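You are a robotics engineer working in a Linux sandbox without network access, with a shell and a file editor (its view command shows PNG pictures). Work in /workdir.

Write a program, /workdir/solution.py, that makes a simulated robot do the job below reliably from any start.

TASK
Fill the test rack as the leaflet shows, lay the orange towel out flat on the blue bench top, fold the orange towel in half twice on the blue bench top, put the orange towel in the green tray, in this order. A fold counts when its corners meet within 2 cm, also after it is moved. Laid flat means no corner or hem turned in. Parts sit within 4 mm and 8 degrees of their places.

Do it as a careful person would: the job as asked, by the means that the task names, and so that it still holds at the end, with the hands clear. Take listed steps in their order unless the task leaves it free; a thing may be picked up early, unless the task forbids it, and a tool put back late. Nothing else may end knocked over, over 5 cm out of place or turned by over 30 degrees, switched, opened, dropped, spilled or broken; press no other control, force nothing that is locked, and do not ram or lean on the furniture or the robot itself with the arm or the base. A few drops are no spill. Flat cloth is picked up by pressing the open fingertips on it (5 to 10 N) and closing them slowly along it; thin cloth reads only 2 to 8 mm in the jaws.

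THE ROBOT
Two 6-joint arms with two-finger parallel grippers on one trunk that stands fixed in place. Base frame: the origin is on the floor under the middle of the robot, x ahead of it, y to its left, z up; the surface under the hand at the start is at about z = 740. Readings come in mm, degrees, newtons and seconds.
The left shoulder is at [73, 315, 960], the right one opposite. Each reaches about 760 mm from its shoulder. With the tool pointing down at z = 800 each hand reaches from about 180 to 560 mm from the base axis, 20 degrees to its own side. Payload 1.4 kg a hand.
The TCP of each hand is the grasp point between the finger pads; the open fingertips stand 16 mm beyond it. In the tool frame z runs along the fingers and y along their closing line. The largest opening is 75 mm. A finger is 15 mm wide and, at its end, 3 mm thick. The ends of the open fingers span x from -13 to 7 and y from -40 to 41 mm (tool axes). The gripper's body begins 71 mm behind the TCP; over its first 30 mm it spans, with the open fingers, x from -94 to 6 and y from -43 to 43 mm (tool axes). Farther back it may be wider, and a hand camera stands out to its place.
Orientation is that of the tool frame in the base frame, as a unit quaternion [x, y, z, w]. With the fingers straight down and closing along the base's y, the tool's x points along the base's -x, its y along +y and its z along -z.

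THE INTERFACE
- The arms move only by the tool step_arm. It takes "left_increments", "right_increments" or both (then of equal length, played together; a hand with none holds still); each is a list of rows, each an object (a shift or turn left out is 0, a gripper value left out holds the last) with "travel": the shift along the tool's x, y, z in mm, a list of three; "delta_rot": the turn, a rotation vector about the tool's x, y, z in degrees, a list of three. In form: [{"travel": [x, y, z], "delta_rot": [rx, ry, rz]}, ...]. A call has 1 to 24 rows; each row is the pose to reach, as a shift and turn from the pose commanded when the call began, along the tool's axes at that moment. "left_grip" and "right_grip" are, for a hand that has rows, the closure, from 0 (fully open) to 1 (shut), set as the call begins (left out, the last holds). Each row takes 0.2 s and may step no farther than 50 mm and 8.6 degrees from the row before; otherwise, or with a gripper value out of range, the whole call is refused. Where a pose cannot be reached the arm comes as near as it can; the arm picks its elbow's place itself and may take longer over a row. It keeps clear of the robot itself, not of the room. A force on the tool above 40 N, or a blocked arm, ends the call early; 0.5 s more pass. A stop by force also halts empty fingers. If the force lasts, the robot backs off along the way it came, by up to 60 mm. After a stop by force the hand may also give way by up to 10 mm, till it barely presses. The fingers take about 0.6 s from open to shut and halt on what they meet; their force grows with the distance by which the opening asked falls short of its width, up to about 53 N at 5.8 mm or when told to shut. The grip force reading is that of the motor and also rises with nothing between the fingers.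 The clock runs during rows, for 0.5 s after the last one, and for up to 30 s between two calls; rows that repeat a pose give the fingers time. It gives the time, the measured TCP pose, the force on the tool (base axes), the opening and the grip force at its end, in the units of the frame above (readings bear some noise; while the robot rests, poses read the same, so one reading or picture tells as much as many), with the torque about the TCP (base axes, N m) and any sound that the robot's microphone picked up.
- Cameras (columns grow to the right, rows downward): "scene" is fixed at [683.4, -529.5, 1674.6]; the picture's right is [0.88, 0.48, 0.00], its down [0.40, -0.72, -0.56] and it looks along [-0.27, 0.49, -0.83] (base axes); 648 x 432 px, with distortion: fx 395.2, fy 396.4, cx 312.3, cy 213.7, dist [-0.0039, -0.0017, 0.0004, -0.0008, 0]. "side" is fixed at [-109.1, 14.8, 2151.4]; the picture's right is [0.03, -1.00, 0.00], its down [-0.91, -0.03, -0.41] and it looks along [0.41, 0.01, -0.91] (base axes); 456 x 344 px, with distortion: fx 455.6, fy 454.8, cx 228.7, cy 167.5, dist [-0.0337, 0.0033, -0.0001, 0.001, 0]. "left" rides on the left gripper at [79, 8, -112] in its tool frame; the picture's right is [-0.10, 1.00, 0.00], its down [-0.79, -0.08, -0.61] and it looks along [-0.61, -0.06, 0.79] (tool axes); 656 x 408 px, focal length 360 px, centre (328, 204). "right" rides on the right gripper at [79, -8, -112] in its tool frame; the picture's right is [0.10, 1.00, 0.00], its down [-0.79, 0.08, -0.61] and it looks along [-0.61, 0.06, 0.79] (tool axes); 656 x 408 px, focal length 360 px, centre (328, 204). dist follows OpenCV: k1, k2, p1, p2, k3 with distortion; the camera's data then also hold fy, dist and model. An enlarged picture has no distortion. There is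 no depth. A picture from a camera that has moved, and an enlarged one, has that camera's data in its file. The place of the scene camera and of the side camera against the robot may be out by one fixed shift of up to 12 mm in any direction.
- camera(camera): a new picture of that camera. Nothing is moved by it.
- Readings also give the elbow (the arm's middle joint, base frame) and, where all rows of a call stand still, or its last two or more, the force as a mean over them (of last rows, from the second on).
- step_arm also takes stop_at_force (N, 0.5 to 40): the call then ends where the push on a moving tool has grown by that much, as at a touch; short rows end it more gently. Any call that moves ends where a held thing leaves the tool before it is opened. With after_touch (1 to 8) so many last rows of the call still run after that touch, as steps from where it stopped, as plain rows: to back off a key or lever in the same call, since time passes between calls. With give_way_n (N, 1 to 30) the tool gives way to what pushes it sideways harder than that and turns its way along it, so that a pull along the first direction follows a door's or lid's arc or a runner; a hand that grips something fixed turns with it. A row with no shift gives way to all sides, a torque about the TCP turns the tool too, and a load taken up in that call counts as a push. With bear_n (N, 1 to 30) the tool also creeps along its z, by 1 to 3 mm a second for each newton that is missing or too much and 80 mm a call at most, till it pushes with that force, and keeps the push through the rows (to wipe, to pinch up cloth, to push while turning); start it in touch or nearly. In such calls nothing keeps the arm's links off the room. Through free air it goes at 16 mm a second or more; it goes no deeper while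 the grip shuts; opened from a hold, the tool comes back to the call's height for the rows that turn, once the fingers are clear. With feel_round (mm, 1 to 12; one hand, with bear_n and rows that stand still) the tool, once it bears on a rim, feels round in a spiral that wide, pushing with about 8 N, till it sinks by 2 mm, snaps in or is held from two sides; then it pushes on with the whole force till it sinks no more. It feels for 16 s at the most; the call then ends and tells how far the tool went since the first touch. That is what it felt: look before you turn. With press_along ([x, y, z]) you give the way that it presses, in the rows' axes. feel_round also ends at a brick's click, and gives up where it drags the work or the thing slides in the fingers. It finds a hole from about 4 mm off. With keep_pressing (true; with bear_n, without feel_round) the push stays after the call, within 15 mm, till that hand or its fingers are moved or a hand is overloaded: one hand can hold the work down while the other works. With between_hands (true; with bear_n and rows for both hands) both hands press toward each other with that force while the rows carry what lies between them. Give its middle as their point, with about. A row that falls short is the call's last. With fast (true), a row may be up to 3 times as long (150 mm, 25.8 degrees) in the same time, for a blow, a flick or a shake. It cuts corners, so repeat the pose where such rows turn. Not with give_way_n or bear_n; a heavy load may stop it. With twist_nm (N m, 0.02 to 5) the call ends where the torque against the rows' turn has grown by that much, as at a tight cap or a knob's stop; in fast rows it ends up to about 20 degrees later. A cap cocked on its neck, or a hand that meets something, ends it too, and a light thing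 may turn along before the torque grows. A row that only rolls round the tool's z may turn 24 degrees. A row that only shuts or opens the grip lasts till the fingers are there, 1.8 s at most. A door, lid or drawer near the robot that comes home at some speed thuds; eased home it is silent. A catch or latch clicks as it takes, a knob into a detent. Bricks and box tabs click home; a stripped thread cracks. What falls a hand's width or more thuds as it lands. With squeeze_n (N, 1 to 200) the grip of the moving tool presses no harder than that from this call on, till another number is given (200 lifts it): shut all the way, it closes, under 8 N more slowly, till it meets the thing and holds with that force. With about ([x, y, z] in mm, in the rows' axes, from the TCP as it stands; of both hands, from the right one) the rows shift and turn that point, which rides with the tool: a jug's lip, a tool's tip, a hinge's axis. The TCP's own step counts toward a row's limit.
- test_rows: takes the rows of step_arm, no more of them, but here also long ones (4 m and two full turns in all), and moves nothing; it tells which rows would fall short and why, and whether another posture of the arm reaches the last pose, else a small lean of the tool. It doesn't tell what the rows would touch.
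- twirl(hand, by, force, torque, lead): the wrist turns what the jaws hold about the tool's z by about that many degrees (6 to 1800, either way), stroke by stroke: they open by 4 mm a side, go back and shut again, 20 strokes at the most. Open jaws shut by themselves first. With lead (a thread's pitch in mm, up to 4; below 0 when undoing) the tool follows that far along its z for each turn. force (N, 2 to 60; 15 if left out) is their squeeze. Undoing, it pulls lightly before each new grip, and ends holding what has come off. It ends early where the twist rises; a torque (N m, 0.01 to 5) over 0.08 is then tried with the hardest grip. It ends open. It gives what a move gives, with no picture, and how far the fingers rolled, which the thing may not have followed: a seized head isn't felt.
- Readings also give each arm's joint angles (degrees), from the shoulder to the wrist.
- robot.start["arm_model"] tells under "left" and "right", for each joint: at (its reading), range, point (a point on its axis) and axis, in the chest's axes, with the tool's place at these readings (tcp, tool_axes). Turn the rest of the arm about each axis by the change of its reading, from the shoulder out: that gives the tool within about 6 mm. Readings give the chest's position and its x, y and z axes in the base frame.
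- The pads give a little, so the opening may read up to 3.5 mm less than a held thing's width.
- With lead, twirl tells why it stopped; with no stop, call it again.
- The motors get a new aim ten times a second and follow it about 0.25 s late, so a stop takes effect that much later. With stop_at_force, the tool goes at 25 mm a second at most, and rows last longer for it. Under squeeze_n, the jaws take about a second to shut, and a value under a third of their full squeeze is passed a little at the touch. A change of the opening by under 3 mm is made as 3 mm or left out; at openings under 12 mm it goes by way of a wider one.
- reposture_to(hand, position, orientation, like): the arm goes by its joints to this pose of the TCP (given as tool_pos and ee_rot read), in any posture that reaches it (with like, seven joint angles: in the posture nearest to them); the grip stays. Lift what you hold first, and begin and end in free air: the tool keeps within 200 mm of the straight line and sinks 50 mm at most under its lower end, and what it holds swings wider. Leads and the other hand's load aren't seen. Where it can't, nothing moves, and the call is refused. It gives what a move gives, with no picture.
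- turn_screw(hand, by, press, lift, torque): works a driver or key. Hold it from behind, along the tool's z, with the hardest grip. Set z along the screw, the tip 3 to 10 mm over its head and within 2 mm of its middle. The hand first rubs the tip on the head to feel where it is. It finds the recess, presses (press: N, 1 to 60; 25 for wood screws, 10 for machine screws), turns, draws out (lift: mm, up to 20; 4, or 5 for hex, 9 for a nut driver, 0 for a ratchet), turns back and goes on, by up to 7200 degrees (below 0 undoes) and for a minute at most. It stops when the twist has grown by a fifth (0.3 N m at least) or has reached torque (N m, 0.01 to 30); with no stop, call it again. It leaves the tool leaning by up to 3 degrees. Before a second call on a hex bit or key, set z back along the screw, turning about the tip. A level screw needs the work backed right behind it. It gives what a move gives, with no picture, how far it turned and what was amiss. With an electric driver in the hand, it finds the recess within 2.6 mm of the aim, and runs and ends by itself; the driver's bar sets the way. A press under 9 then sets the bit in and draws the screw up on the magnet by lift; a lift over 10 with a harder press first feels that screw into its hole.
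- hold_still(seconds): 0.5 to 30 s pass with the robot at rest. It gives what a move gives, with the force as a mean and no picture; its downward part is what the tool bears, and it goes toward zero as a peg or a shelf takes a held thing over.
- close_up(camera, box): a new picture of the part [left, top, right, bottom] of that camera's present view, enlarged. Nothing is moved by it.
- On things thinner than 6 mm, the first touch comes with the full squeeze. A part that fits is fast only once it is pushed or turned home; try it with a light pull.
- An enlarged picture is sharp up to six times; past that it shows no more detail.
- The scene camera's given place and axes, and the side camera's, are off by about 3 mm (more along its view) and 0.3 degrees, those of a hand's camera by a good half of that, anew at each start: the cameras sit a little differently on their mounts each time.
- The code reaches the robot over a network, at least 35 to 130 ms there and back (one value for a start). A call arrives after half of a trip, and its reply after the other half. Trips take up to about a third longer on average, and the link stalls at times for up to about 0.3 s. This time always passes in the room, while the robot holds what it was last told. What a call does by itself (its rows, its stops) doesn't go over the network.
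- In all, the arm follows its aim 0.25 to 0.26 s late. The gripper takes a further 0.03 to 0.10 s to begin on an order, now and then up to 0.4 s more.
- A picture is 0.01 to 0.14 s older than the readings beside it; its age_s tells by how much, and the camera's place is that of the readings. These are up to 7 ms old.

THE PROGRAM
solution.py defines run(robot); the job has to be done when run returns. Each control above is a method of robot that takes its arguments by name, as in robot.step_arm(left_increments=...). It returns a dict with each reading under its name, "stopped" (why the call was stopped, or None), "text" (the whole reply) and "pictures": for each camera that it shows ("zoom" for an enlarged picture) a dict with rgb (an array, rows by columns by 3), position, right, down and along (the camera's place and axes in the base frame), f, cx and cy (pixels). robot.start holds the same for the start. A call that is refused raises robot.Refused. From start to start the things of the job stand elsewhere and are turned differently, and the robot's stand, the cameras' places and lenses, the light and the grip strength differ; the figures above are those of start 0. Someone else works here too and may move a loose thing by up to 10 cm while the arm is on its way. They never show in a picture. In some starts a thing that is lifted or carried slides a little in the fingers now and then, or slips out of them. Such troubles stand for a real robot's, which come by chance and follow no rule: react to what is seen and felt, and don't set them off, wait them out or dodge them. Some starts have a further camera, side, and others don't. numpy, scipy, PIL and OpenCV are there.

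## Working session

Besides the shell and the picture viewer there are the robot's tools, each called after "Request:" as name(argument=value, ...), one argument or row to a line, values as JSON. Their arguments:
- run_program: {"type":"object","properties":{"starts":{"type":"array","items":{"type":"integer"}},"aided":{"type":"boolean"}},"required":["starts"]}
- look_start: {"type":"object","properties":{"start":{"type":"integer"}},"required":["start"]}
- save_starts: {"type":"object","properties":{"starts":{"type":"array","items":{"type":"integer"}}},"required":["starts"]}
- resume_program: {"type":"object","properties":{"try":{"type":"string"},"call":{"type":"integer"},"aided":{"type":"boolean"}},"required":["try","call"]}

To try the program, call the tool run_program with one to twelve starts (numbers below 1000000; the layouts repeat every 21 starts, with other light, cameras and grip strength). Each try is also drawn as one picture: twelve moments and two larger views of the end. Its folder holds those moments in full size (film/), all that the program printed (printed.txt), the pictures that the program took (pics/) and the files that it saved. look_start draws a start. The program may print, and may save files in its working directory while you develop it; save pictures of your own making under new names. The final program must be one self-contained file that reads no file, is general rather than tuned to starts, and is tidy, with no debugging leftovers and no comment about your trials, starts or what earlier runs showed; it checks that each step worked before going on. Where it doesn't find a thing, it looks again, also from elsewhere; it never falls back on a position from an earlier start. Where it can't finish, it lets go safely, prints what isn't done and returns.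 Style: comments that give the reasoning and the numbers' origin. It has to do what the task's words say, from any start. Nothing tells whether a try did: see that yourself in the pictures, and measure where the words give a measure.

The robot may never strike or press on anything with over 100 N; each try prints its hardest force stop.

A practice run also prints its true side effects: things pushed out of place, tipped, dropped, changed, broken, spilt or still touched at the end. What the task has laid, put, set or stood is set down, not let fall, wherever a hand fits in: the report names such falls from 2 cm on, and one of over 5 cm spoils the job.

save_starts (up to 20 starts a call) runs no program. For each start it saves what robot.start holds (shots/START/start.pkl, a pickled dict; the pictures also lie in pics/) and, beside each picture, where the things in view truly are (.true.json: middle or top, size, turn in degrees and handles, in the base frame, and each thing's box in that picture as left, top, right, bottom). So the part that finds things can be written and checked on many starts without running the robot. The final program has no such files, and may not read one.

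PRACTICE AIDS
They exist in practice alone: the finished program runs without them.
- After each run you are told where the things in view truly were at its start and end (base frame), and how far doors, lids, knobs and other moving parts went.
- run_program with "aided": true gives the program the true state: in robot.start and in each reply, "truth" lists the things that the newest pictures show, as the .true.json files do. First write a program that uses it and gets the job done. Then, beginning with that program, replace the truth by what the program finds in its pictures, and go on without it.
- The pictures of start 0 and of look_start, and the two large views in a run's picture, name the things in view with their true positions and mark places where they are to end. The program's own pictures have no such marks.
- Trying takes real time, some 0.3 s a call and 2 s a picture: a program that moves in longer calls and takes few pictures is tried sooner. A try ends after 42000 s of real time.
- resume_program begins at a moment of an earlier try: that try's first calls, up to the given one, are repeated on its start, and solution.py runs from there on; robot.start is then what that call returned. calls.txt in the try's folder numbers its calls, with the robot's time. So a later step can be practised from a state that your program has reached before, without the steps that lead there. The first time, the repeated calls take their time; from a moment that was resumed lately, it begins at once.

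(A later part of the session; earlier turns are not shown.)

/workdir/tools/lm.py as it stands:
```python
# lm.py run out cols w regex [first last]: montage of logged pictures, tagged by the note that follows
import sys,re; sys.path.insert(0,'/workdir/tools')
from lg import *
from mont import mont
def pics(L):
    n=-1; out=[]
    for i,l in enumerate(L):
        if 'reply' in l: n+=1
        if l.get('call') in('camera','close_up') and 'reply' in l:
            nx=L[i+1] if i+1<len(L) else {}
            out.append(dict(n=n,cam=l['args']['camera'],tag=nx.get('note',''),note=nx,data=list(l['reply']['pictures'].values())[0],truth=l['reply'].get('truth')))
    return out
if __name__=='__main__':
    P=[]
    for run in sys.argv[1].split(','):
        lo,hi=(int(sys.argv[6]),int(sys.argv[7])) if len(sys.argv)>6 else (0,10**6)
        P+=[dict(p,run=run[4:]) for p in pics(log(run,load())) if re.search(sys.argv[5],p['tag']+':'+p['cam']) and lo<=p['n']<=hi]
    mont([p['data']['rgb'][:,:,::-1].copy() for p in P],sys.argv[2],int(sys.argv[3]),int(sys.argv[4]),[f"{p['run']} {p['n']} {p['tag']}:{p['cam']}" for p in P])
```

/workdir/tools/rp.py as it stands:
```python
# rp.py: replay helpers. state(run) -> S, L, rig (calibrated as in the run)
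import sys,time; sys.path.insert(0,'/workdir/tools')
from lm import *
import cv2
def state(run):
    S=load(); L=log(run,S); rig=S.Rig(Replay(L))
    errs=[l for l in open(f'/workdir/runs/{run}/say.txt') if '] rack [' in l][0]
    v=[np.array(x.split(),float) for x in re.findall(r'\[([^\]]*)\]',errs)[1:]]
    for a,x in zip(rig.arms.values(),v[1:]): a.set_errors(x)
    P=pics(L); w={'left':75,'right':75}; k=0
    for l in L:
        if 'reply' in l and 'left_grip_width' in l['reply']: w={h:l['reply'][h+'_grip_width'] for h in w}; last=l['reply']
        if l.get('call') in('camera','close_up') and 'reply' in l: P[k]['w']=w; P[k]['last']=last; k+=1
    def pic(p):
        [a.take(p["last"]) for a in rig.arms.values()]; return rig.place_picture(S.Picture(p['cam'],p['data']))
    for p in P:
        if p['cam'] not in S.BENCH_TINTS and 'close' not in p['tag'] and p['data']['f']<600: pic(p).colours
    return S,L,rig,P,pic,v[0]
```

```bash
cd /workdir; cat src/80_towel*; cat exp/dev.py; cat exp/t6.py
```

```text
# ---------------------------------------------------------- spreading it out

X, Y = np.eye(3)[:2]
TIME_LIMIT = 2400.0     # three times what the job takes if nothing goes wrong
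THICK = 6.5     # one layer reads up to 5.5 mm in the jaws, two 7 or more


def in_time(bench):
    return bench.rig.reply["time"] < TIME_LIMIT and not late()


def work_place(bench):
    """The middle of a free patch of the bench that both hands reach well."""
    reach = np.max([norm(CELLS + TOWEL / 2 * [1, SIDE[hand]] - shoulder(hand)[:2]) for hand in SIDE], 0)
    score = -0.1 * reach - np.maximum(reach - 635, 0)                   # 635 takes 36 degrees of lean
    score[CELLS[..., 0] - TOWEL[0] / 2 < CHEST[1, 0] + 95] = -np.inf    # room for the hands' cameras
    points = flat(CELLS, BENCH_Z + 10)
    # The hands need most room beside the tall things.
    for distance, wanted in ((CELL * ndimage.distance_transform_edt(bench.top), 35), (bench.leaflet_distance(points), 70),
                             (bench.tray_distance(points), 25), (box_distance(placed(inverse(bench.rack), points), RACK_BOX), 60)):
        gap = ndimage.minimum_filter(distance, np.int32(TOWEL / CELL) + 1)
        score += np.minimum(gap, wanted) + 20 * np.minimum(gap, 10)
    return flat(CELLS.reshape(-1, 2)[score.argmax()])


def held_at(point, height, yaw):
    return touching(flat(point, BENCH_Z + height), tool_axes(yaw))


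def abreast(middle, gap, height, yaw):
    """Poses of both hands beside a point; the yaw is that of the right one."""
    return {hand: held_at(middle + side * gap / 2 * Y, height, -side * yaw) for hand, side in SIDE.items()}


def near_any(point, places):
    return any(norm(point - place[:2]) < 75 for place in places)


def take_tip(bench, outline, worn):
    """Pinch one layer at a tip of the heap with the left hand, and say whether
    that worked.  Tips at which it has failed before come last."""
    def reached(tip):
        tip, inward = outline.tip(tip)
        return plan_touch(bench, "left", flat(tip + 34 * inward, BENCH_Z + LAYER), heading(inward), 56) is not None

    tips = list(itertools.islice(filter(reached, outline.tips()), 3))
    for tip in sorted(tips, key=lambda tip: (near_any(tip, worn), tip[0] - tip[1])):
        with contextlib.suppress(Trouble):
            for tries in (((34, 56), (42, 56), (42, 72)), ((30, 44), (30, 50))):    # narrower jaws catch less
                pinch_corner(bench, "left", outline, tip, tries=tries)
                if bench.rig.arms["left"].width < THICK:
                    return True
                let_go(bench, ["left"])
    return False


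def take_anywhere(bench, outline, worn):
    """Pinch the heap near one of its ends, its top layer alone if that can be
    done; returns the hand that holds it."""
    spots = [spot for spot in outline.cells[::40] if norm(outline.border - spot).min() > 22]
    spots.sort(key=lambda spot: 100 * near_any(spot, worn) - norm(spot - outline.cells.mean(0)))
    for hand in SIDE:
        bench.park(OTHER[hand])
        poses = (plan_touch(bench, hand, flat(spot, BENCH_Z + 2 * LAYER), heading(spot - shoulder(hand)[:2]), 66)
                 for spot in spots if norm(spot - shoulder(hand)[:2]) < 600)
        for opening, pose in zip((44, 54, 66), itertools.islice(filter(None, poses), 0, None, 4)):
            bench.travel(hand, look_from(pose), MAX_OPENING)
            if pinch(bench, {hand: pose}, opening):
                return hand
    raise Trouble("neither hand gets hold of the towel")


def open_up(bench, place, outline, worn):
    """Take hold of the two corners of a long side.

    Hung by one corner, its lowest point is the opposite one.  Stretched between
    the two, it hangs in two flaps that end in the other corners."""
    left, right = bench.rig.arms.values()
    bench.park("right")
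    by_tip = take_tip(bench, outline, worn)
    if not by_tip and take_anywhere(bench, outline, worn) == "right":
        ends = {"right": held_at(place, 40, 30)}
        hang(bench, ends, Y, 300, 110)
        draw_out(bench, ends, Y, 300, 110)
        raise Trouble("the towel lay beyond the left hand's reach")
    length = norm(TOWEL) - 25 if by_tip else TOWEL[1] - 25
    beyond = 110 + 0.4 * max(place[1] - 75, 0)      # how far right it starts, for the right hand to reach its end
    ends = {"left": held_at(place + [-20, length - beyond, 0], 25, -30)}
    hang(bench, ends, Y, length, length + 30)
    draw_out(bench, ends, Y, length, length + 30)
    if not by_tip:
        raise Trouble("no corner of the towel lay free")
    outline = see_towel(bench, ["right"])
    distances = norm(outline.border - fingertips_of(left.pose)[:2])
    say("cone", round(distances.max()))  # DEV
    if distances.max() < 300:
        raise Trouble("the towel has not unfolded as it hung")
    pinch_corner(bench, "right", outline, outline.border[distances.argmax()])
    gap = norm(fingertips_of(left.goal) - fingertips_of(right.goal))
    middle = place + [TOWEL[0] / 2 - 20, 35, 0]
    hang(bench, abreast(middle, max(gap - 20, 260), 25, 60), X, 225, 270)
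    gap = tighten(bench, norm(TOWEL) - 45)
    draw_out(bench, abreast(middle, gap, 25, 60), X, 225, 270)
    let_go(bench, ["right"])
    # Only the upper flap's corner will do; the upper flap would hang over the other's hem.
    outline, held = see_towel(bench, ["right"]), fingertips_of(left.pose)[:2]
    tips = [tip for tip in outline.tips() if tip[0] < held[0] - 70 and abs(norm(tip - held) - TOWEL[1] + 45) < 70]
    shares = [outline.hem_share(tip, held, 50) for tip in tips]
    say("tips", [(np.int32(tip).tolist(), round(norm(tip - held)), round(float(outline.hem_share(tip, held, 50)), 2)) for tip in outline.tips()])  # DEV
    if max(shares, default=0) < 0.75:
        raise Trouble("the hem that lies open ends at neither hand")
    pinch_corner(bench, "right", outline, tips[np.argmax(shares)])
    if right.width > THICK:
        raise Trouble("the right hand has caught both flaps")


def open_hem(outline, last_way):
    """The left and right corner of the best long hem that lies open across the
    robot's front, and the way from the towel to it; None if there is none.
    The hem that was held last still has its pleats, so the other one is better."""
    best = np.inf, None
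    for right, left in itertools.permutations(outline.tips()[:6], 2):
        short = TOWEL[1] - norm(left - right)
        if left[1] - right[1] > 250 and -25 < short < 45 and outline.hem_share(left, right, 0) > 0.85:
            way = X * np.sign((left + right)[0] / 2 - outline.cells[:, 0].mean())
            creases = sum((norm(PLAN[outline.lines] - corner) < 70).sum() for corner in (left, right))
            cost = abs(short) + 0.1 * creases + 40 * (way @ last_way > 0)
            say("  hem", left, right, round(short), creases, round(cost))  # DEV
            if cost < best[0]:
                best = cost, ({"left": left, "right": right}, way)
    return best[1]


def take_hem(bench, outline, corners, way):
    for hand in SIDE:
        pinch_corner(bench, hand, outline, corners[hand], 180 * (way[0] > 0))
        if outline.share < 0.7 and bench.rig.arms[hand].width > THICK:
            raise Trouble(f"the {hand} hand has caught more than a corner")


def lay_flat(bench, place, way):
    """Lay the towel by the corners of a long side, which end up ahead on the
    way.  Let go 40 mm up, they open out as they sink; lower, their pleats stay."""
    middle, length, yaw = place + (TOWEL[0] / 2 - 35) * way, TOWEL[0] - 25, -45 * way[0]
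    hang(bench, abreast(middle, TOWEL[1] - 115, 40, yaw), way, length, length + 40)
    gap = tighten(bench, TOWEL[1] - 20)
    say("lay", round(gap))  # DEV
    draw_out(bench, abreast(middle, gap + 4, 40, yaw), way, length, length + 40)
    let_go(bench, list(SIDE), 60)


def smooth_hem(bench, outline, corners, goals):
    """Press a hand on each of a long hem's corners and slide them to their
    goals, as far as these are within reach.  Unlike a pinch, it leaves no pleat."""
    rig, poses, drags = bench.rig, {}, {}
    inset, first, last = DEV["smooth"]  # DEV
    for hand, near, goal in zip(SIDE, corners, goals):
        view = outline
        for looks in range(2):
            near, inward = view.tip(near)
            spot = flat(near + inset * inward, BENCH_Z + LAYER)
            yaw = heading(spot - shoulder(hand))
            yaw += wrap(heading(inward) - yaw, 180) if first else 0
            for part in (1, 0.6, 0.3):
                drags[hand] = flat(part * (goal - near), 0)
                poses[hand] = plan_touch(bench, hand, spot, yaw, last, drags[hand])
                if poses[hand] is not None:
                    break
            else:
                raise Trouble(f"the {hand} hand can't get at the towel's corner")
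            if not looks:
                view = look_at_spot(bench, hand, poses[hand])
    before = np.array(tw()["own_corners"])  # DEV
    press(bench, poses, PRESS, **{f"{hand}_grip": 1 - first / MAX_OPENING for hand in SIDE})
    start = {hand: arm.pose[0] for hand, arm in rig.arms.items()}  # DEV
    carry(bench, {hand: shifted(arm.goal, drags[hand]) for hand, arm in rig.arms.items()}, step=10, free=False,
          **{f"{hand}_grip": 1 - last / MAX_OPENING for hand in SIDE})
    say("drag", [(hand, drags[hand][:2], arm.pose[0] - start[hand], arm.force) for hand, arm in rig.arms.items()])  # DEV
    carry(bench, {hand: shifted(arm.pose, 60 * UP) for hand, arm in rig.arms.items()}, step=30, free=False)
    snap("smoothed")  # DEV
    say("  moved", np.int32(np.array(tw()["own_corners"]) - before)[:, :2].tolist())  # DEV


def smooth(bench, place, outline):
    """Pull the ridges out of a towel that lies open: by the far hem, then the near one.
    Each corner is sent some 15 mm too far, since the soft arms trail as they drag."""
    corners = outline.corners()
    sides = outline.rectangle()[0][0][1] + (TOWEL[1] / 2 + 15) * np.array([1, -1])
    far = max(place[0] + TOWEL[0] / 2 + 20, corners[1:3, 0].max() + 15)
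    near = max(far - TOWEL[0] - 35, place[0] - TOWEL[0] / 2 - 25)
    for x, hem in ((far, corners[[1, 2]]), (near, corners[[0, 3]])):
        smooth_hem(bench, outline, hem, np.stack([[x, x], sides], 1))


def shortfalls(outline):
    """By how much the left, far, right and near side are shorter than the
    towel's; all of their length if it has not four corners."""
    with contextlib.suppress(Trouble):
        corners = outline.corners()
        say("sides", round(outline.share, 3), np.tile(TOWEL, 2) - norm(corners - np.roll(corners, -1, axis=0)))  # DEV
        return np.tile(TOWEL, 2) - norm(corners - np.roll(corners, -1, axis=0))
    return np.tile(TOWEL, 2)


def lies_open(outline):
    """Whether no more than ridges seem to keep it from lying flat."""
    short = shortfalls(outline)
    return outline.share > 0.75 and short.min() > -20 and short.max() < 125


def lies_flat(outline, lenient=True):
    """Whether it covers its full area and all four sides have their full
    length, short of what low waves and the rounding of the tips take."""
    share, short = (0.95, [22, 32]) if lenient else (0.975, [16, 20])
    return outline.share > share and (abs(shortfalls(outline)) < np.tile(short, 2)).all()


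def spread_towel(bench, place, outline):
    """Lay the towel out until it lies flat; returns its outline.  A lay that nearly
    worked is smoothed, or repeated by a hem; otherwise it starts again from a corner."""
    way, worn, hems_left, smoothings_left = 0 * X, [], 0, 1
    DEV["done"] = 0  # DEV
    while in_time(bench):
        before = outline.share
        smoothing = smoothings_left and lies_open(outline)
        hem = open_hem(outline, way) if hems_left and not smoothing else None
        DEV["smooth"] = R.choice([(22, 0, 0), (42, 36, 66)])  # DEV
        say(f"SMOOTH {DEV['smooth']}" if smoothing else "REFINE" if hem else "OPEN", hem[1] if hem else "")  # DEV
        try:
            if smoothing:
                smoothings_left -= 1
                smooth(bench, place, outline)
            else:
                smoothings_left = 2
                if hem:
                    way, hems_left = hem[1], hems_left - 1
                    take_hem(bench, outline, *hem)
                else:
                    way, hems_left = 0 * X, 3
                    open_up(bench, place, outline, worn)
                    way, hems_left = -X, 2
                lay_flat(bench, place, way)
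                worn = []
        except Trouble as trouble:
            print(f"Trying again: {trouble}.")
            say("TROUBLE", trouble)  # DEV
            worn = put_down(bench, place)
        outline = look_over(bench)
        report(bench, outline, "flat")  # DEV
        if smoothing and outline.share < before + 0.015:
            smoothings_left = 0
        if hem and outline.share < 0.7:
            hems_left = 0
        if lies_flat(outline, lenient=not smoothings_left):
            return outline
    raise Trouble("the towel does not come to lie flat")



# ---- dev only
import pickle, time, traceback
np.set_printoptions(precision=1, suppress=True, linewidth=200)
LOG = []
class Logged:
    def __init__(s, robot):
        s.r = robot; s.start = robot.start; s.Refused = robot.Refused; s.t0 = time.time()
        LOG.append(dict(call='start', args={}, reply=dict(robot.start)))
    def __getattr__(s, name):
        def f(**k):
            try: r = getattr(s.r, name)(**k)
            except s.r.Refused as e:
                LOG.append(dict(call=name, args=k, refused=str(e))); raise
            q = dict(r)
            if q.get('pictures'): q['pictures'] = {c: dict(p, rgb=cv2.imencode('.jpg', p['rgb'], [cv2.IMWRITE_JPEG_QUALITY, 96, cv2.IMWRITE_JPEG_SAMPLING_FACTOR, cv2.IMWRITE_JPEG_SAMPLING_FACTOR_444])[1].tobytes()) for c, p in q['pictures'].items()}
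            LOG.append(dict(call=name, args=k, reply=q)); return r
        return f
def ncalls(): return sum(1 for l in LOG if 'reply' in l) - 1
def note(tag, **k):
    LOG.append(dict(note=tag, n=ncalls(), **k))
def say(*a):
    t = [l['reply']['time'] for l in LOG if 'reply' in l and 'time' in l['reply']][-1]
    with open('say.txt', 'a') as f: print(f'[{ncalls()} {t:.0f}s]', *a, file=f)
def truth(name):
    return [t for t in LOG[0]['reply']['truth'] if name in t['name']]
def run(robot):
    try: main(Logged(robot))
    except Exception:
        say(traceback.format_exc()[-900:]); print(traceback.format_exc().splitlines()[-1][:150])
    finally:
        pickle.dump(LOG, open('log.pkl', 'wb'))
DEV = {}
def snap(tag, cam=None):
    rig = DEV.get('rig')
    if rig is None: return
    for cam in ([cam] if cam else list(rig.fixed)[:DEV.get('cams', 1)]):
        c = DEV.get('mid', np.array([450, 150, 800.]))
        rig.look(cam, c + np.array([(x, y, z) for x in (-220, 220) for y in (-280, 280) for z in (-60, 200 if tag == 'hang' else 0)])); note('snap-' + tag)
    t = tw()
    say('snap', tag, np.int32(t['own_corners']).tolist(), t['lies_open'], 'w', [a.width for a in rig.arms.values()], 'wall', int(time.time() - DEV['t0']))
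def tw():
    for l in LOG[::-1]:
        for t in (l.get('reply') or {}).get('truth') or []:
            if t['name'] == 'orange towel': return t
def clear(bench):
    rig = bench.rig; h = 'left'
    items = {tuple(t['centre']): t for t in LOG[0]['reply']['truth'] if t['name'].startswith('sample') or 'bottle' in t['name']}
    b = truth('blue bench')[0]['top']; bench.park('right')
    for c, t in sorted(items.items(), key=lambda a: -a[0][1]):
        c = np.array(c); yaw = heading(c - shoulder(h))
        if 'vial' in t['name']: yaw = yaw + wrap(t['yaw'] - yaw, 90)
        if c[1] > b[1] + 500: continue
        try:
            if c[0] < 300: yaw += 90 if yaw < 0 else -90
            g = leaning(bench, h, (at_height(c, 780), tool_axes(yaw))); up = shifted(g, 100 * UP)
            bench.travel(h, up, 52); carry(bench, {h: g}, step=45); rig.grip([h], 0, 1)
            d = np.array([max(b[0] - 420, 130), max(b[1] + 500, 600), 900.]) if b[0] > 540 else np.array([200, b[1] + 700, 900.])
            carry(bench, {h: up}, step=45); bench.travel(h, (d, tool_axes(70))); rig.grip([h], 50, 1)
        except Trouble as t:
            say('clear', c, t); rig.jump(h, PARKED[h]); rig.grip([h], 50, 1)
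def quick(robot):
    bench = Bench(Rig(robot)); DEV.update(rig=bench.rig, t0=time.time())
    bench.get_ready(); say("rack", bench.rack[0], *[arm.errors for arm in bench.rig.arms.values()])
    bench.survey('left', lambda: True); bench.items = []; bench.place_leaflet()
    bench.racked = {hole: Item(kind, (flat(hole, -22), np.eye(3))) for kind, hole in STEPS}
    clear(bench); bench.park('left')
    return bench

class Saver(pickle.Pickler):
    def persistent_id(s, o): return o.__name__ if isinstance(o, type) and globals().get(o.__name__) is o else None
class Loader(pickle.Unpickler):
    def persistent_load(s, n): return globals()[n]
def keep(tag, **k):
    "checkpoint for resume_program"
    b = DEV['bench']; r = b.rig.robot; b.rig.robot = None
    try:
        with open(f'cp{ncalls() + DEV.get("base", 0)}.pkl', 'wb') as f: Saver(f).dump(dict(bench=b, tints=BENCH_TINTS, tag=tag, **k))
        say('CHECKPOINT', tag)
    except Exception as e: say('no checkpoint', e)
    b.rig.robot = r
def restore(robot, path):
    c = Loader(open(path, 'rb')).load(); b = c['bench']; b.rig.robot = robot; BENCH_TINTS.update(c['tints'])
    DEV.update(rig=b.rig, t0=time.time(), bench=b, cp=c); return b

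import os, random
R = random.Random(os.urandom(4)); DEV.update(limit=6600, smooth=(22, 0, 0), shift=5, skew=0)
def corners(): return np.array(tw()['own_corners'])
def stack():
    "corners bottom to top, from their mean; distances"
    c = corners(); c = c[np.argsort(c[:, 2])]; d = norm(c[:, None, :2] - c[:, :2]); o = corners()[:, :2]
    return 'stack', np.int32(c - [*c[:, :2].mean(0), 740]).tolist(), 'cyc', np.int32(norm(o - np.roll(o, -1, 0))), 'max', round(d.max())
def pairs():
    c = corners(); out = []
    for a, b in ((0, 3), (1, 2)):
        lo, hi = sorted((c[a], c[b]), key=lambda p: p[2]); out.append(np.int32(hi - lo).tolist())
    return 'top-bottom', out
def report(bench, o, tag):
    r, sides = o.rectangle(); note('look-' + tag); snap(tag); c = corners()
    say('RECT', tag, r[0][:2], round(heading(r[1][:, 0])), sides, 'area', round(o.share, 3), 'open', tw()['lies_open'], *(('true', np.int32(norm(c - np.roll(c, -1, 0)))) if tag == 'flat' else pairs() if tag == 'fold1' else stack()))
def peek(bench, hand, point, yaws, tag):
    for yaw in yaws:
        for lean in (0, 10, 20, 28):
            pose = shifted(touching(flat(point), tool_axes(yaw, lean)), 0); pose = shifted(pose, -70 * pose[1][:, 2] + 20 * UP)
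            if bench.rig.arms[hand].reaches(pose, 2) and bench.room(hand, pose) > 10:
                bench.travel(hand, pose, 75); bench.rig.look(hand); note('peek-' + tag); bench.park(hand); return
def report_step(bench, o, done, place):
    tag = ['flat', 'fold1', 'fold2', 'tray'][done]
    DEV['done'] = (done + 1) % 4
    if done: report(bench, o, tag)
    keep(tag, o=o, place=place, lying=DEV.get('lying'))
    if done == 2: peek(bench, 'left', box_corners(*o.rectangle())[0], [-45, -20], tag)
def late(): return time.time() - DEV['t0'] > DEV['limit'] + 2200 * (DEV.get('done', 0) > 0)
TIME_LIMIT = 1e9
job = main
def main(robot):
    bench = job(robot)
    while not late() and len(bench.racked) == len(STEPS):
        try: do_towel(bench, [])
        except Exception as t: say('TROUBLE', t if isinstance(t, Trouble) else traceback.format_exc()[-600:]); put_down(bench, work_place(bench))
```

```bash
cd /workdir; cat exp/x8.py; cat tools/i1.py; cat tools/i4.py; cat runs/036_start115/say.txt | cut -c1-400
```

```text
def main(robot):
    bench = restore(robot, '/workdir/runs/017_start115/cp175.pkl'); DEV['base'] = 175; rig = bench.rig; h = 'left'; c = corners()
    side, shorts = VAR
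    lying = flat(c[3], 750); across, along = X, Y
    def m(tag, own=False):
        if own: rig.look(h); note('own-' + tag)
        rig.look('side', lying + np.array([(x, y, z) for x in (-40, 200) for y in (-240, 30) for z in (0, 40)])); note('snap-' + tag)
        c = corners()[[0, 3, 2, 1]]; say(tag, np.int32(c - [*lying[:2], 740]).tolist(), 'tip', fingertips_of(rig.arms[h].pose) - [*lying[:2], 740], rig.arms[h].width, 'wall', int(time.time() - DEV['t0']))
    to_end = lambda short: side * across - short * along + 34 * UP
    start, end = steady_poses(bench, h, (flat(c[2], 750) + side * across + 34 * along, 0), (lying - 20 * along + to_end(shorts[0]), 0))
    bench.travel(h, shifted(start, 60 * UP), 75); pinch(bench, {h: start}, 56, 9)
    carry(bench, *arch(start, end, np.linspace(0.05, 0.6, 11)), step=30, free=False); m('top', 1)
    lying = flat(corners()[3], 750)
    for k, short in enumerate(shorts):
        if k: carry(bench, *arch(start, end, np.linspace(1, 0.6, 7)), step=30, free=False)
        end = touching(lying + to_end(short), end[1])
        carry(bench, *arch(start, end, np.linspace(0.6, 1, 9)), step=30, free=False); m(f'end{short}', 1)
    rig.grip([h], 75, 2, squeeze_n=200)
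    carry(bench, {h: shifted(end, 35 * UP)}, free=False); m('up')
    brush = shifted(end, (68 - side) * across)
    carry(bench, {h: behind(brush, along, 48, 80)}, free=False, left_grip=1)
    carry(bench, *({h: behind(brush, along, back, height)} for back, height in ((45, 27), (-25, 29), (-55, 60), (-55, 140))), step=15, free=False); m('brushed')
VAR = 70, (135, 125, 115, 105, 95, 85)
from lm import *
import cv2,pickle,glob
# tray finder on logged pictures: i1.py run...
S=load(); S.say=lambda *a:print('    ',*a,end='')
for run in sys.argv[1:]:
    L=log(run,S); cp=(glob.glob(f'/workdir/runs/{run}/cp*.pkl') or [None])[0]
    if not cp: continue
    c=S.Loader(open(cp,'rb')).load(); b=c['bench']; S.BENCH_TINTS.update(c['tints']); rig=b.rig
    P=pics(L); k=0
    for l in L:
        if 'reply' in l and 'left_grip_width' in l['reply']: last=l['reply']
        if l.get('call') in('camera','close_up') and 'reply' in l: P[k]['last']=last; k+=1
    print(run,[t.get('centre') for p in P for t in p['truth'] or [] if t['name']=='towel tray'][:1])
    for p in P:
        if p['tag']!='tray': continue
        [a.take(p['last']) for a in rig.arms.values()]; picture=rig.place_picture(S.Picture(p['cam'],p['data']))
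        print(' ',p['n'],S.find_tray(picture) is not None)
from rp import *
ims=[];lab=[]
for s in sys.argv[2].split(','):
    run=sys.argv[1]+'_start'+s; S,L,rig,P,pic,_=state(run)
    ly=[np.array(re.findall(r'\[([-\d. ]+)\]',l.split('lying')[1])[1].split(),float) for l in open(f'/workdir/runs/{run}/say.txt') if '] lying' in l][0]
    G=S.grid((ly[0]-50,ly[0]+190),(ly[1]-260,ly[1]+60),1)[:,::-1]; out=[]
    for tag in ('snap-hook','snap-fold2'):
        p=[p for p in P if p['tag']==tag][0]; q=pic(p); px=q.project(S.flat(G,748))
        im=S.sample(q.rgb,px)[::-1,:,::-1].copy(); m=S.sample(q.colours['orange'],px)>.5
        out.append([int(G[k][m[k]][:,1].min()-ly[1]) if m[k].any() else None for k in (70,110,150)])
        t=[t for t in p['truth'] if t['name']=='orange towel'][0]
        for i,c in enumerate(t['own_corners']): cv2.circle(im,(int(ly[1]+60-c[1]),int(ly[0]+190-c[0])),2,(255,0,255),-1)
        cv2.line(im,(60+200,0),(60+200,240),(255,255,255),1); ims.append(im); lab.append(s+tag[4:])
    print(s,out,np.int32(q.pose[0]))
mont(ims,'/workdir/v/p.png',6,265,lab)
[3 370s]   press [('left', 14.5, 20, array([-0.9,  0.7,  8.5]))]
[4 372s]   press [('left', 19.3, 20, array([-0.6,  1. ,  9.6]))]
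[5 375s]   closed [('left', 7.4, 43.6)]
[9 380s] top [[-1, -17, 3], [-10, -18, 8], [18, -265, 152], [18, -249, 120]] tip [  64.5 -226.2  142.3] 7.2 wall 239
[12 384s] end135 [[9, 1, 3], [0, 0, 8], [24, -172, 53], [23, -155, 25]] tip [  71.  -135.7   44.9] 7.2 wall 271
[16 390s] end125 [[9, 1, 3], [0, 0, 8], [25, -164, 54], [22, -145, 25]] tip [  70.7 -125.9   43.8] 7.2 wall 310
[20 396s] end115 [[9, 1, 3], [0, 0, 8], [25, -153, 53], [23, -134, 25]] tip [  70.4 -115.7   43.5] 7.2 wall 374
[24 402s] end105 [[9, 1, 3], [0, 0, 8], [25, -142, 52], [23, -124, 25]] tip [  70.8 -105.5   42.9] 7.2 wall 464
[28 408s] end95 [[9, 1, 3], [0, 0, 8], [26, -133, 54], [23, -115, 25]] tip [ 71.7 -96.4  43.9] 7.2 wall 551
[32 415s] end85 [[9, 1, 3], [0, 0, 8], [26, -122, 53], [22, -103, 25]] tip [ 71.7 -84.5  43.4] 7.2 wall 640
[35 418s] up [[9, 1, 3], [0, 0, 8], [5, -101, 45], [19, -106, 25]] tip [ 68.8 -82.8  75.8] 74.7 wall 654
[38 425s] brushed [[9, 1, 3], [0, 0, 8], [4, 26, 8], [8, 10, 26]] tip [ 67.7 -28.8 137.9] 0.0 wall 681
```

```bash
cd /workdir; cat tools/rp.py tools/lm.py; cat src/10_vision.py
```

```text
# rp.py: replay helpers. state(run) -> S, L, rig (calibrated as in the run)
import sys,time; sys.path.insert(0,'/workdir/tools')
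from lm import *
import cv2
def state(run):
    S=load(); L=log(run,S); rig=S.Rig(Replay(L))
    errs=[l for l in open(f'/workdir/runs/{run}/say.txt') if '] rack [' in l][0]
    v=[np.array(x.split(),float) for x in re.findall(r'\[([^\]]*)\]',errs)[1:]]
    for a,x in zip(rig.arms.values(),v[1:]): a.set_errors(x)
    P=pics(L); w={'left':75,'right':75}; k=0
    for l in L:
        if 'reply' in l and 'left_grip_width' in l['reply']: w={h:l['reply'][h+'_grip_width'] for h in w}; last=l['reply']
        if l.get('call') in('camera','close_up') and 'reply' in l: P[k]['w']=w; P[k]['last']=last; k+=1
    def pic(p):
        [a.take(p["last"]) for a in rig.arms.values()]; return rig.place_picture(S.Picture(p['cam'],p['data']))
    for p in P:
        if p['cam'] not in S.BENCH_TINTS and 'close' not in p['tag'] and p['data']['f']<600: pic(p).colours
    return S,L,rig,P,pic,v[0]
# lm.py run out cols w regex [first last]: montage of logged pictures, tagged by the note that follows
import sys,re; sys.path.insert(0,'/workdir/tools')
from lg import *
from mont import mont
def pics(L):
    n=-1; out=[]
    for i,l in enumerate(L):
        if 'reply' in l: n+=1
        if l.get('call') in('camera','close_up') and 'reply' in l:
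            nx=L[i+1] if i+1<len(L) else {}
            out.append(dict(n=n,cam=l['args']['camera'],tag=nx.get('note',''),note=nx,data=list(l['reply']['pictures'].values())[0],truth=l['reply'].get('truth')))
    return out
if __name__=='__main__':
    P=[]
    for run in sys.argv[1].split(','):
        lo,hi=(int(sys.argv[6]),int(sys.argv[7])) if len(sys.argv)>6 else (0,10**6)
        P+=[dict(p,run=run[4:]) for p in pics(log(run,load())) if re.search(sys.argv[5],p['tag']+':'+p['cam']) and lo<=p['n']<=hi]
    mont([p['data']['rgb'][:,:,::-1].copy() for p in P],sys.argv[2],int(sys.argv[3]),int(sys.argv[4]),[f"{p['run']} {p['n']} {p['tag']}:{p['cam']}" for p in P])
# ---------------------------------------------------------------- pictures

BENCH_TINTS = {}    # the bench's colour in each camera, from its first picture


class Picture:
    """A picture without distortion and the pose of its camera (axes: right,
    down, along)."""

    def __init__(self, camera, data):
        self.camera = camera
        self.focal = np.array([data["f"], data.get("fy", data["f"])], float)
        self.centre = np.array([data["cx"], data["cy"]], float)
        self.rgb = np.ascontiguousarray(data["rgb"], np.uint8)
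        if np.any(data.get("dist", 0)):
            matrix = np.diag([*self.focal, 1.0])
            matrix[:2, 2] = self.centre
            self.rgb = cv2.undistort(self.rgb, matrix, np.asarray(data["dist"], float))
        self.size = np.array(self.rgb.shape[1::-1])
        axes = np.array([data["right"], data["down"], data["along"]], float).T
        self.read_pose = np.array(data["position"], float), turn(turn_of(axes))
        self.pose = self.read_pose
        self.hidden = np.zeros(self.rgb.shape[:2], np.uint8)    # by the hand's own parts

    def project(self, points, pose=None):
        position, axes = pose or self.pose
        local = (np.asarray(points, float) - position) @ axes
        return local[..., :2] / np.maximum(local[..., 2:], 1.0) * self.focal + self.centre

    def rays(self, pixels):
        return flat((np.asarray(pixels, float) - self.centre) / self.focal, 1.0) @ self.pose[1].T

    def on_plane(self, pixels, z=BENCH_Z):
        """Where the pixels' rays meet a level plane (far off if they rise)."""
        rays = self.rays(pixels)
        return self.pose[0] + rays * (z - self.pose[0][2]) / np.minimum(rays[..., 2:], -0.02)

    def shows(self, pixels, margin=2):
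        return np.all((pixels >= margin) & (pixels <= self.size - 1 - margin), axis=-1)

    def sees(self, points):
        """Which of a two-dimensional array of points are in plain view."""
        pixels = self.project(points)
        return self.shows(pixels) & (sample(self.hidden, pixels) == 0)

    def pixel_size(self, point):
        return norm(point - self.pose[0]) / self.focal[0]

    def copy(self):
        twin = copy.copy(self)
        twin.hidden = self.hidden.copy()
        return twin

    def hide(self, points, margin, pose=None):
        """Mark the view as blocked by a convex thing; the margin is in degrees."""
        hull = cv2.convexHull(np.int32(np.clip(self.project(points, pose), -9999, 9999)))
        cv2.fillConvexPoly(self.hidden, hull, 255)
        cv2.polylines(self.hidden, [hull], True, 255, int(2 * self.focal[0] * np.radians(margin)) + 1)

    def smooth(self):
        return cv2.GaussianBlur(self.rgb.astype(np.float32), (0, 0), 0.8)

    def colours(self):
        """Masks of the colours in the scene.  They go by the logarithms of red
        and of blue over green, and of green itself, each against the bench's;
        that takes out the camera's cast and exposure.  The limits lie half way
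        between the values measured on the things."""
        logs = np.log(self.smooth + 4)
        tints = np.dstack([logs[..., 0] - logs[..., 1], logs[..., 2] - logs[..., 1], logs[..., 1]])
        plain = tints[::3, ::3][self.hidden[::3, ::3] == 0]
        if self.camera not in BENCH_TINTS:
            within_reach = flat(grid((250, 650), (-500, 600), 10))
            seen = sample(tints, self.project(within_reach))[self.sees(within_reach)]
            blueness = seen[:, 1] - seen[:, 0]
            BENCH_TINTS[self.camera] = np.median(seen[blueness >= np.percentile(blueness, 60)], 0)
        alike = norm(plain[:, :2] - BENCH_TINTS[self.camera][:2]) < 0.07
        bench = np.median(plain[alike], 0) if alike.mean() > 0.05 else BENCH_TINTS[self.camera]
        red, blue, light = np.moveaxis(tints - bench, -1, 0)
        grey = np.hypot(red - 0.19, blue + 0.12) < 0.17
        masks = {"bench": (np.hypot(red, blue) < 0.1) & (light > -0.6),
                 "blue": blue - red > 0.45,
                 "green": (red < -0.25) & (blue < -0.2),
                 "red": (red > 0.7) & (blue > -0.6),
                 "yellow": (blue < -0.7) & (red > 0) & (red < 0.39),
                 "orange": (blue < -0.25) & (red >= 0.37) & (red + blue < 0.3),     # pale where seen at a flat angle
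                 "dark": grey & (light < -0.5),
                 "white": grey & (red - blue > 0.2) & (light > -0.1)}
        return {name: (mask & (self.hidden == 0)).astype(np.float32) for name, mask in masks.items()}


def sample(image, pixels):
    """Values of an image at a two-dimensional array of pixels."""
    pixels = np.clip(pixels, -9, 9999).astype(np.float32)
    return cv2.remap(image, pixels[..., 0], pixels[..., 1], cv2.INTER_LINEAR,
                     borderMode=cv2.BORDER_REPLICATE)


def grid(x_range, y_range, step):
    """The x and y of a map's cells; rows go along x, columns along y."""
    return np.stack(np.meshgrid(np.arange(*x_range, step), np.arange(*y_range, step),
                                indexing="ij"), -1)


def peak_offsets(offsets, strength, score):
    """For each row the offset with the best score, refined by a parabola
    through the strength there, and that strength."""
    rows, best = np.arange(len(score)), score[:, 1:-1].argmax(1) + 1
    before, here, after = (strength[rows, best + k] for k in (-1, 0, 1))
    part = np.clip(0.5 * (before - after) / np.minimum(before - 2 * here + after, -1e-3), -1, 1)
    return offsets[best] + part * (offsets[1] - offsets[0]), here


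def robust_fit(errors, start, spread, noise):
    """Parameters that bring errors(parameters) to zero.  Errors far above the
    median lose their weight; `spread` says how far from zero each parameter is
    expected to lie, against errors of the size `noise`."""
    x = np.array(start, float)
    prior = np.diag((noise / np.asarray(spread, float)) ** 2)
    for _ in range(6):
        e = errors(x)
        slopes = np.stack([(errors(x + 0.01 * d) - e) / 0.01 for d in np.eye(len(x))], 1)
        weight = 1 / (1 + (e / max(3 * np.median(abs(e)), noise)) ** 2) ** 2
        x = x - np.linalg.solve(slopes.T @ (slopes * weight[:, None]) + prior,
                                slopes.T @ (weight * e) + prior @ x)
    return x


# -------------------------------------------------------------- the rack
# Measured in enlarged pictures.  The rack's frame lies in the middle of its
# top; x points from the square holes to the rings, y towards the blue ring.

RACK_HALF = np.array([43.0, 93.0])
RACK_TOP = BENCH_Z + 28
HOLE_DEPTH = 22.0
RINGS = {"blue": (22, 69), "green": (22, 25), "red": (22, -19)}
SQUARES = [(-22, 69), (-22, 25), (-22, -19)]
CUP_HOLE = (0, -68)
RING_RADIUS, SQUARE_HALF, CUP_HOLE_RADIUS = 18.4, 10.85, 17.7


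def rack_outline():
    """Points on the borders of the rack's white top, and the normals that
    lead off the white."""
    points, normals = [], []
    for centre, radius in [(c, RING_RADIUS) for c in RINGS.values()] + [(CUP_HOLE, CUP_HOLE_RADIUS)]:
        for angle in np.arange(0, 360, 11.25):
            out = rot_z(angle)[:2, 0]
            points.append(centre + radius * out)
            normals.append(-out)
    for angle in (0, 90, 180, 270):
        out, along = rot_z(angle)[:2, :2].T
        for centre in SQUARES:
            for u in np.linspace(-8, 8, 6):
                points.append(centre + SQUARE_HALF * out + u * along)
                normals.append(-out)
        half = abs(along) @ RACK_HALF
        for u in np.arange(4 - half, half - 3, 5):
            points.append(out * RACK_HALF + u * along)
            normals.append(out)
    return flat(points, 0), flat(normals, 0)


RACK_POINTS, RACK_NORMALS = rack_outline()


def match_rack(picture, x_range, y_range, yaws, step):
    """Score and pose of the best match of the rack's white top within the
    ranges, with the picture laid onto the plane of that top."""
    size = 2 * int(105 / step) + 1
    reach = step * (size // 2)
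    cells = grid((x_range[0] - reach, x_range[1] + reach + step),
                 (y_range[0] - reach, y_range[1] + reach + step), step)
    pixels = picture.project(flat(cells, RACK_TOP))
    white = picture.rgb.min(2).astype(np.float32)
    blur = 0.4 * step / picture.pixel_size(flat(cells.mean((0, 1)), RACK_TOP))
    plan = sample(cv2.GaussianBlur(white, (0, 0), max(blur, 0.3)), pixels)
    seen = picture.shows(pixels)
    plan[~seen] = np.median(white)
    plan += np.random.default_rng(0).normal(0, 4, plan.shape)   # blank areas must not match
    around = grid((-reach, reach + step / 2), (-reach, reach + step / 2), step)
    best = (-1, None)
    for yaw in yaws:
        local = around @ rot_z(yaw)[:2, :2]
        top = np.all(abs(local) < RACK_HALF, -1)
        for centre in [*RINGS.values(), CUP_HOLE]:
            top &= norm(local - centre) > RING_RADIUS
        for centre in SQUARES:
            top &= abs(local - centre).max(-1) > SQUARE_HALF
        window = np.all(abs(local) < RACK_HALF + 10, -1)
        pattern = np.where(window, top - top[window].mean(), 0).astype(np.float32)
        window = window.astype(np.float32)
        total, squares, product = (cv2.matchTemplate(a, b, cv2.TM_CCORR) for a, b in (
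            (plan, window), (plan * plan, window), (plan, pattern)))
        spread = np.sqrt(np.maximum(squares - total ** 2 / window.sum(), 1.0))
        _, score, _, (column, row) = cv2.minMaxLoc(product / spread / np.linalg.norm(pattern))
        if score > best[0]:
            best = score, (flat(cells[row, column] + reach, RACK_TOP), rot_z(yaw))
    return best


def fit_rack(picture, rack, reaches, spread=(30, 30, 30, 8, 8, 8)):
    """The rack's pose as this picture shows it, from a pose that is right to
    within reaches[0] mm, and which outline points agree with it."""
    scale = 1 / picture.pixel_size(rack[0])
    white = picture.smooth.min(2)
    for reach in reaches:
        reach = max(reach * scale, 2.5)
        pixels, along, out = (picture.project(placed(rack, RACK_POINTS + 0.5 * d))
                              for d in (0, np.cross(RACK_NORMALS, UP), RACK_NORMALS))
        normals = unit((along - pixels)[:, ::-1] * [-1, 1])
        normals *= np.sign(((out - pixels) * normals).sum(1))[:, None]
        offsets = np.arange(-reach - 1, reach + 1.01, 0.5)
        profile = sample(white, pixels[:, None] + offsets[:, None] * normals[:, None])
        fall, offsets = profile[:, :-2] - profile[:, 2:], offsets[1:-1]
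        found, strength = peak_offsets(offsets, fall, fall * np.exp(-0.35 * (offsets / reach) ** 2))
        edges = pixels + found[:, None] * normals
        inside = sample(white, (edges - 2.5 * normals)[None])[0]
        good = (strength > 3) & picture.shows(edges, 4) & picture.sees(placed(rack, [RACK_POINTS]))[0]
        if good.sum() < 30:
            return rack, np.zeros(len(good), bool)
        good &= inside > 0.55 * np.percentile(inside[good], 80)     # the hand's shadow dims the white

        def errors(change, rack=rack, edges=edges, normals=normals):
            seen = picture.project(placed(nudged(rack, change), RACK_POINTS))
            return ((seen - edges) * normals).sum(1) / scale

        change = robust_fit(lambda x: errors(x)[good], np.zeros(6), spread, 0.25)
        good &= abs(errors(change)) < max(0.6, 0.8 / scale)
        rack = nudged(rack, change)
    return rack, good


def find_fingertips(picture, expected):
    """Pixels of the two open fingertips near the expected ones, or None if the
    ground behind them is too dark.  They point up in the picture."""
    tips = []
    for column, row in np.int32(expected):
        patch = picture.rgb[row - 16:row + 24, column - 20:column + 20].max(2).astype(np.float32)
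        patch = cv2.resize(cv2.GaussianBlur(patch, (0, 0), 0.7), None, fx=4, fy=4)
        finger, ground = np.percentile(patch[-40:], 15), np.percentile(patch[:32], 5)
        if ground < 1.6 * finger:
            return None
        labels, _ = ndimage.label(patch < 0.4 * np.median(patch[:32]) + 0.6 * finger)
        own = np.bincount(labels[-1], minlength=2)[1:].argmax() + 1
        rows, columns = np.nonzero(labels == own)
        if len(rows) < 500 or rows.min() < 16:
            return None
        end = rows < rows.min() + 14
        if np.ptp(columns[end]) > 48:
            return None
        tips.append([column - 20 + (columns[end].mean() - 1.5) / 4, row - 16 + (rows[end].mean() - 1.5) / 4])
    # Both lie equally far from where they are expected, unless one is something else.
    return np.array(tips) if np.all(np.ptp(tips - expected, axis=0) < [10, 3]) else None
```

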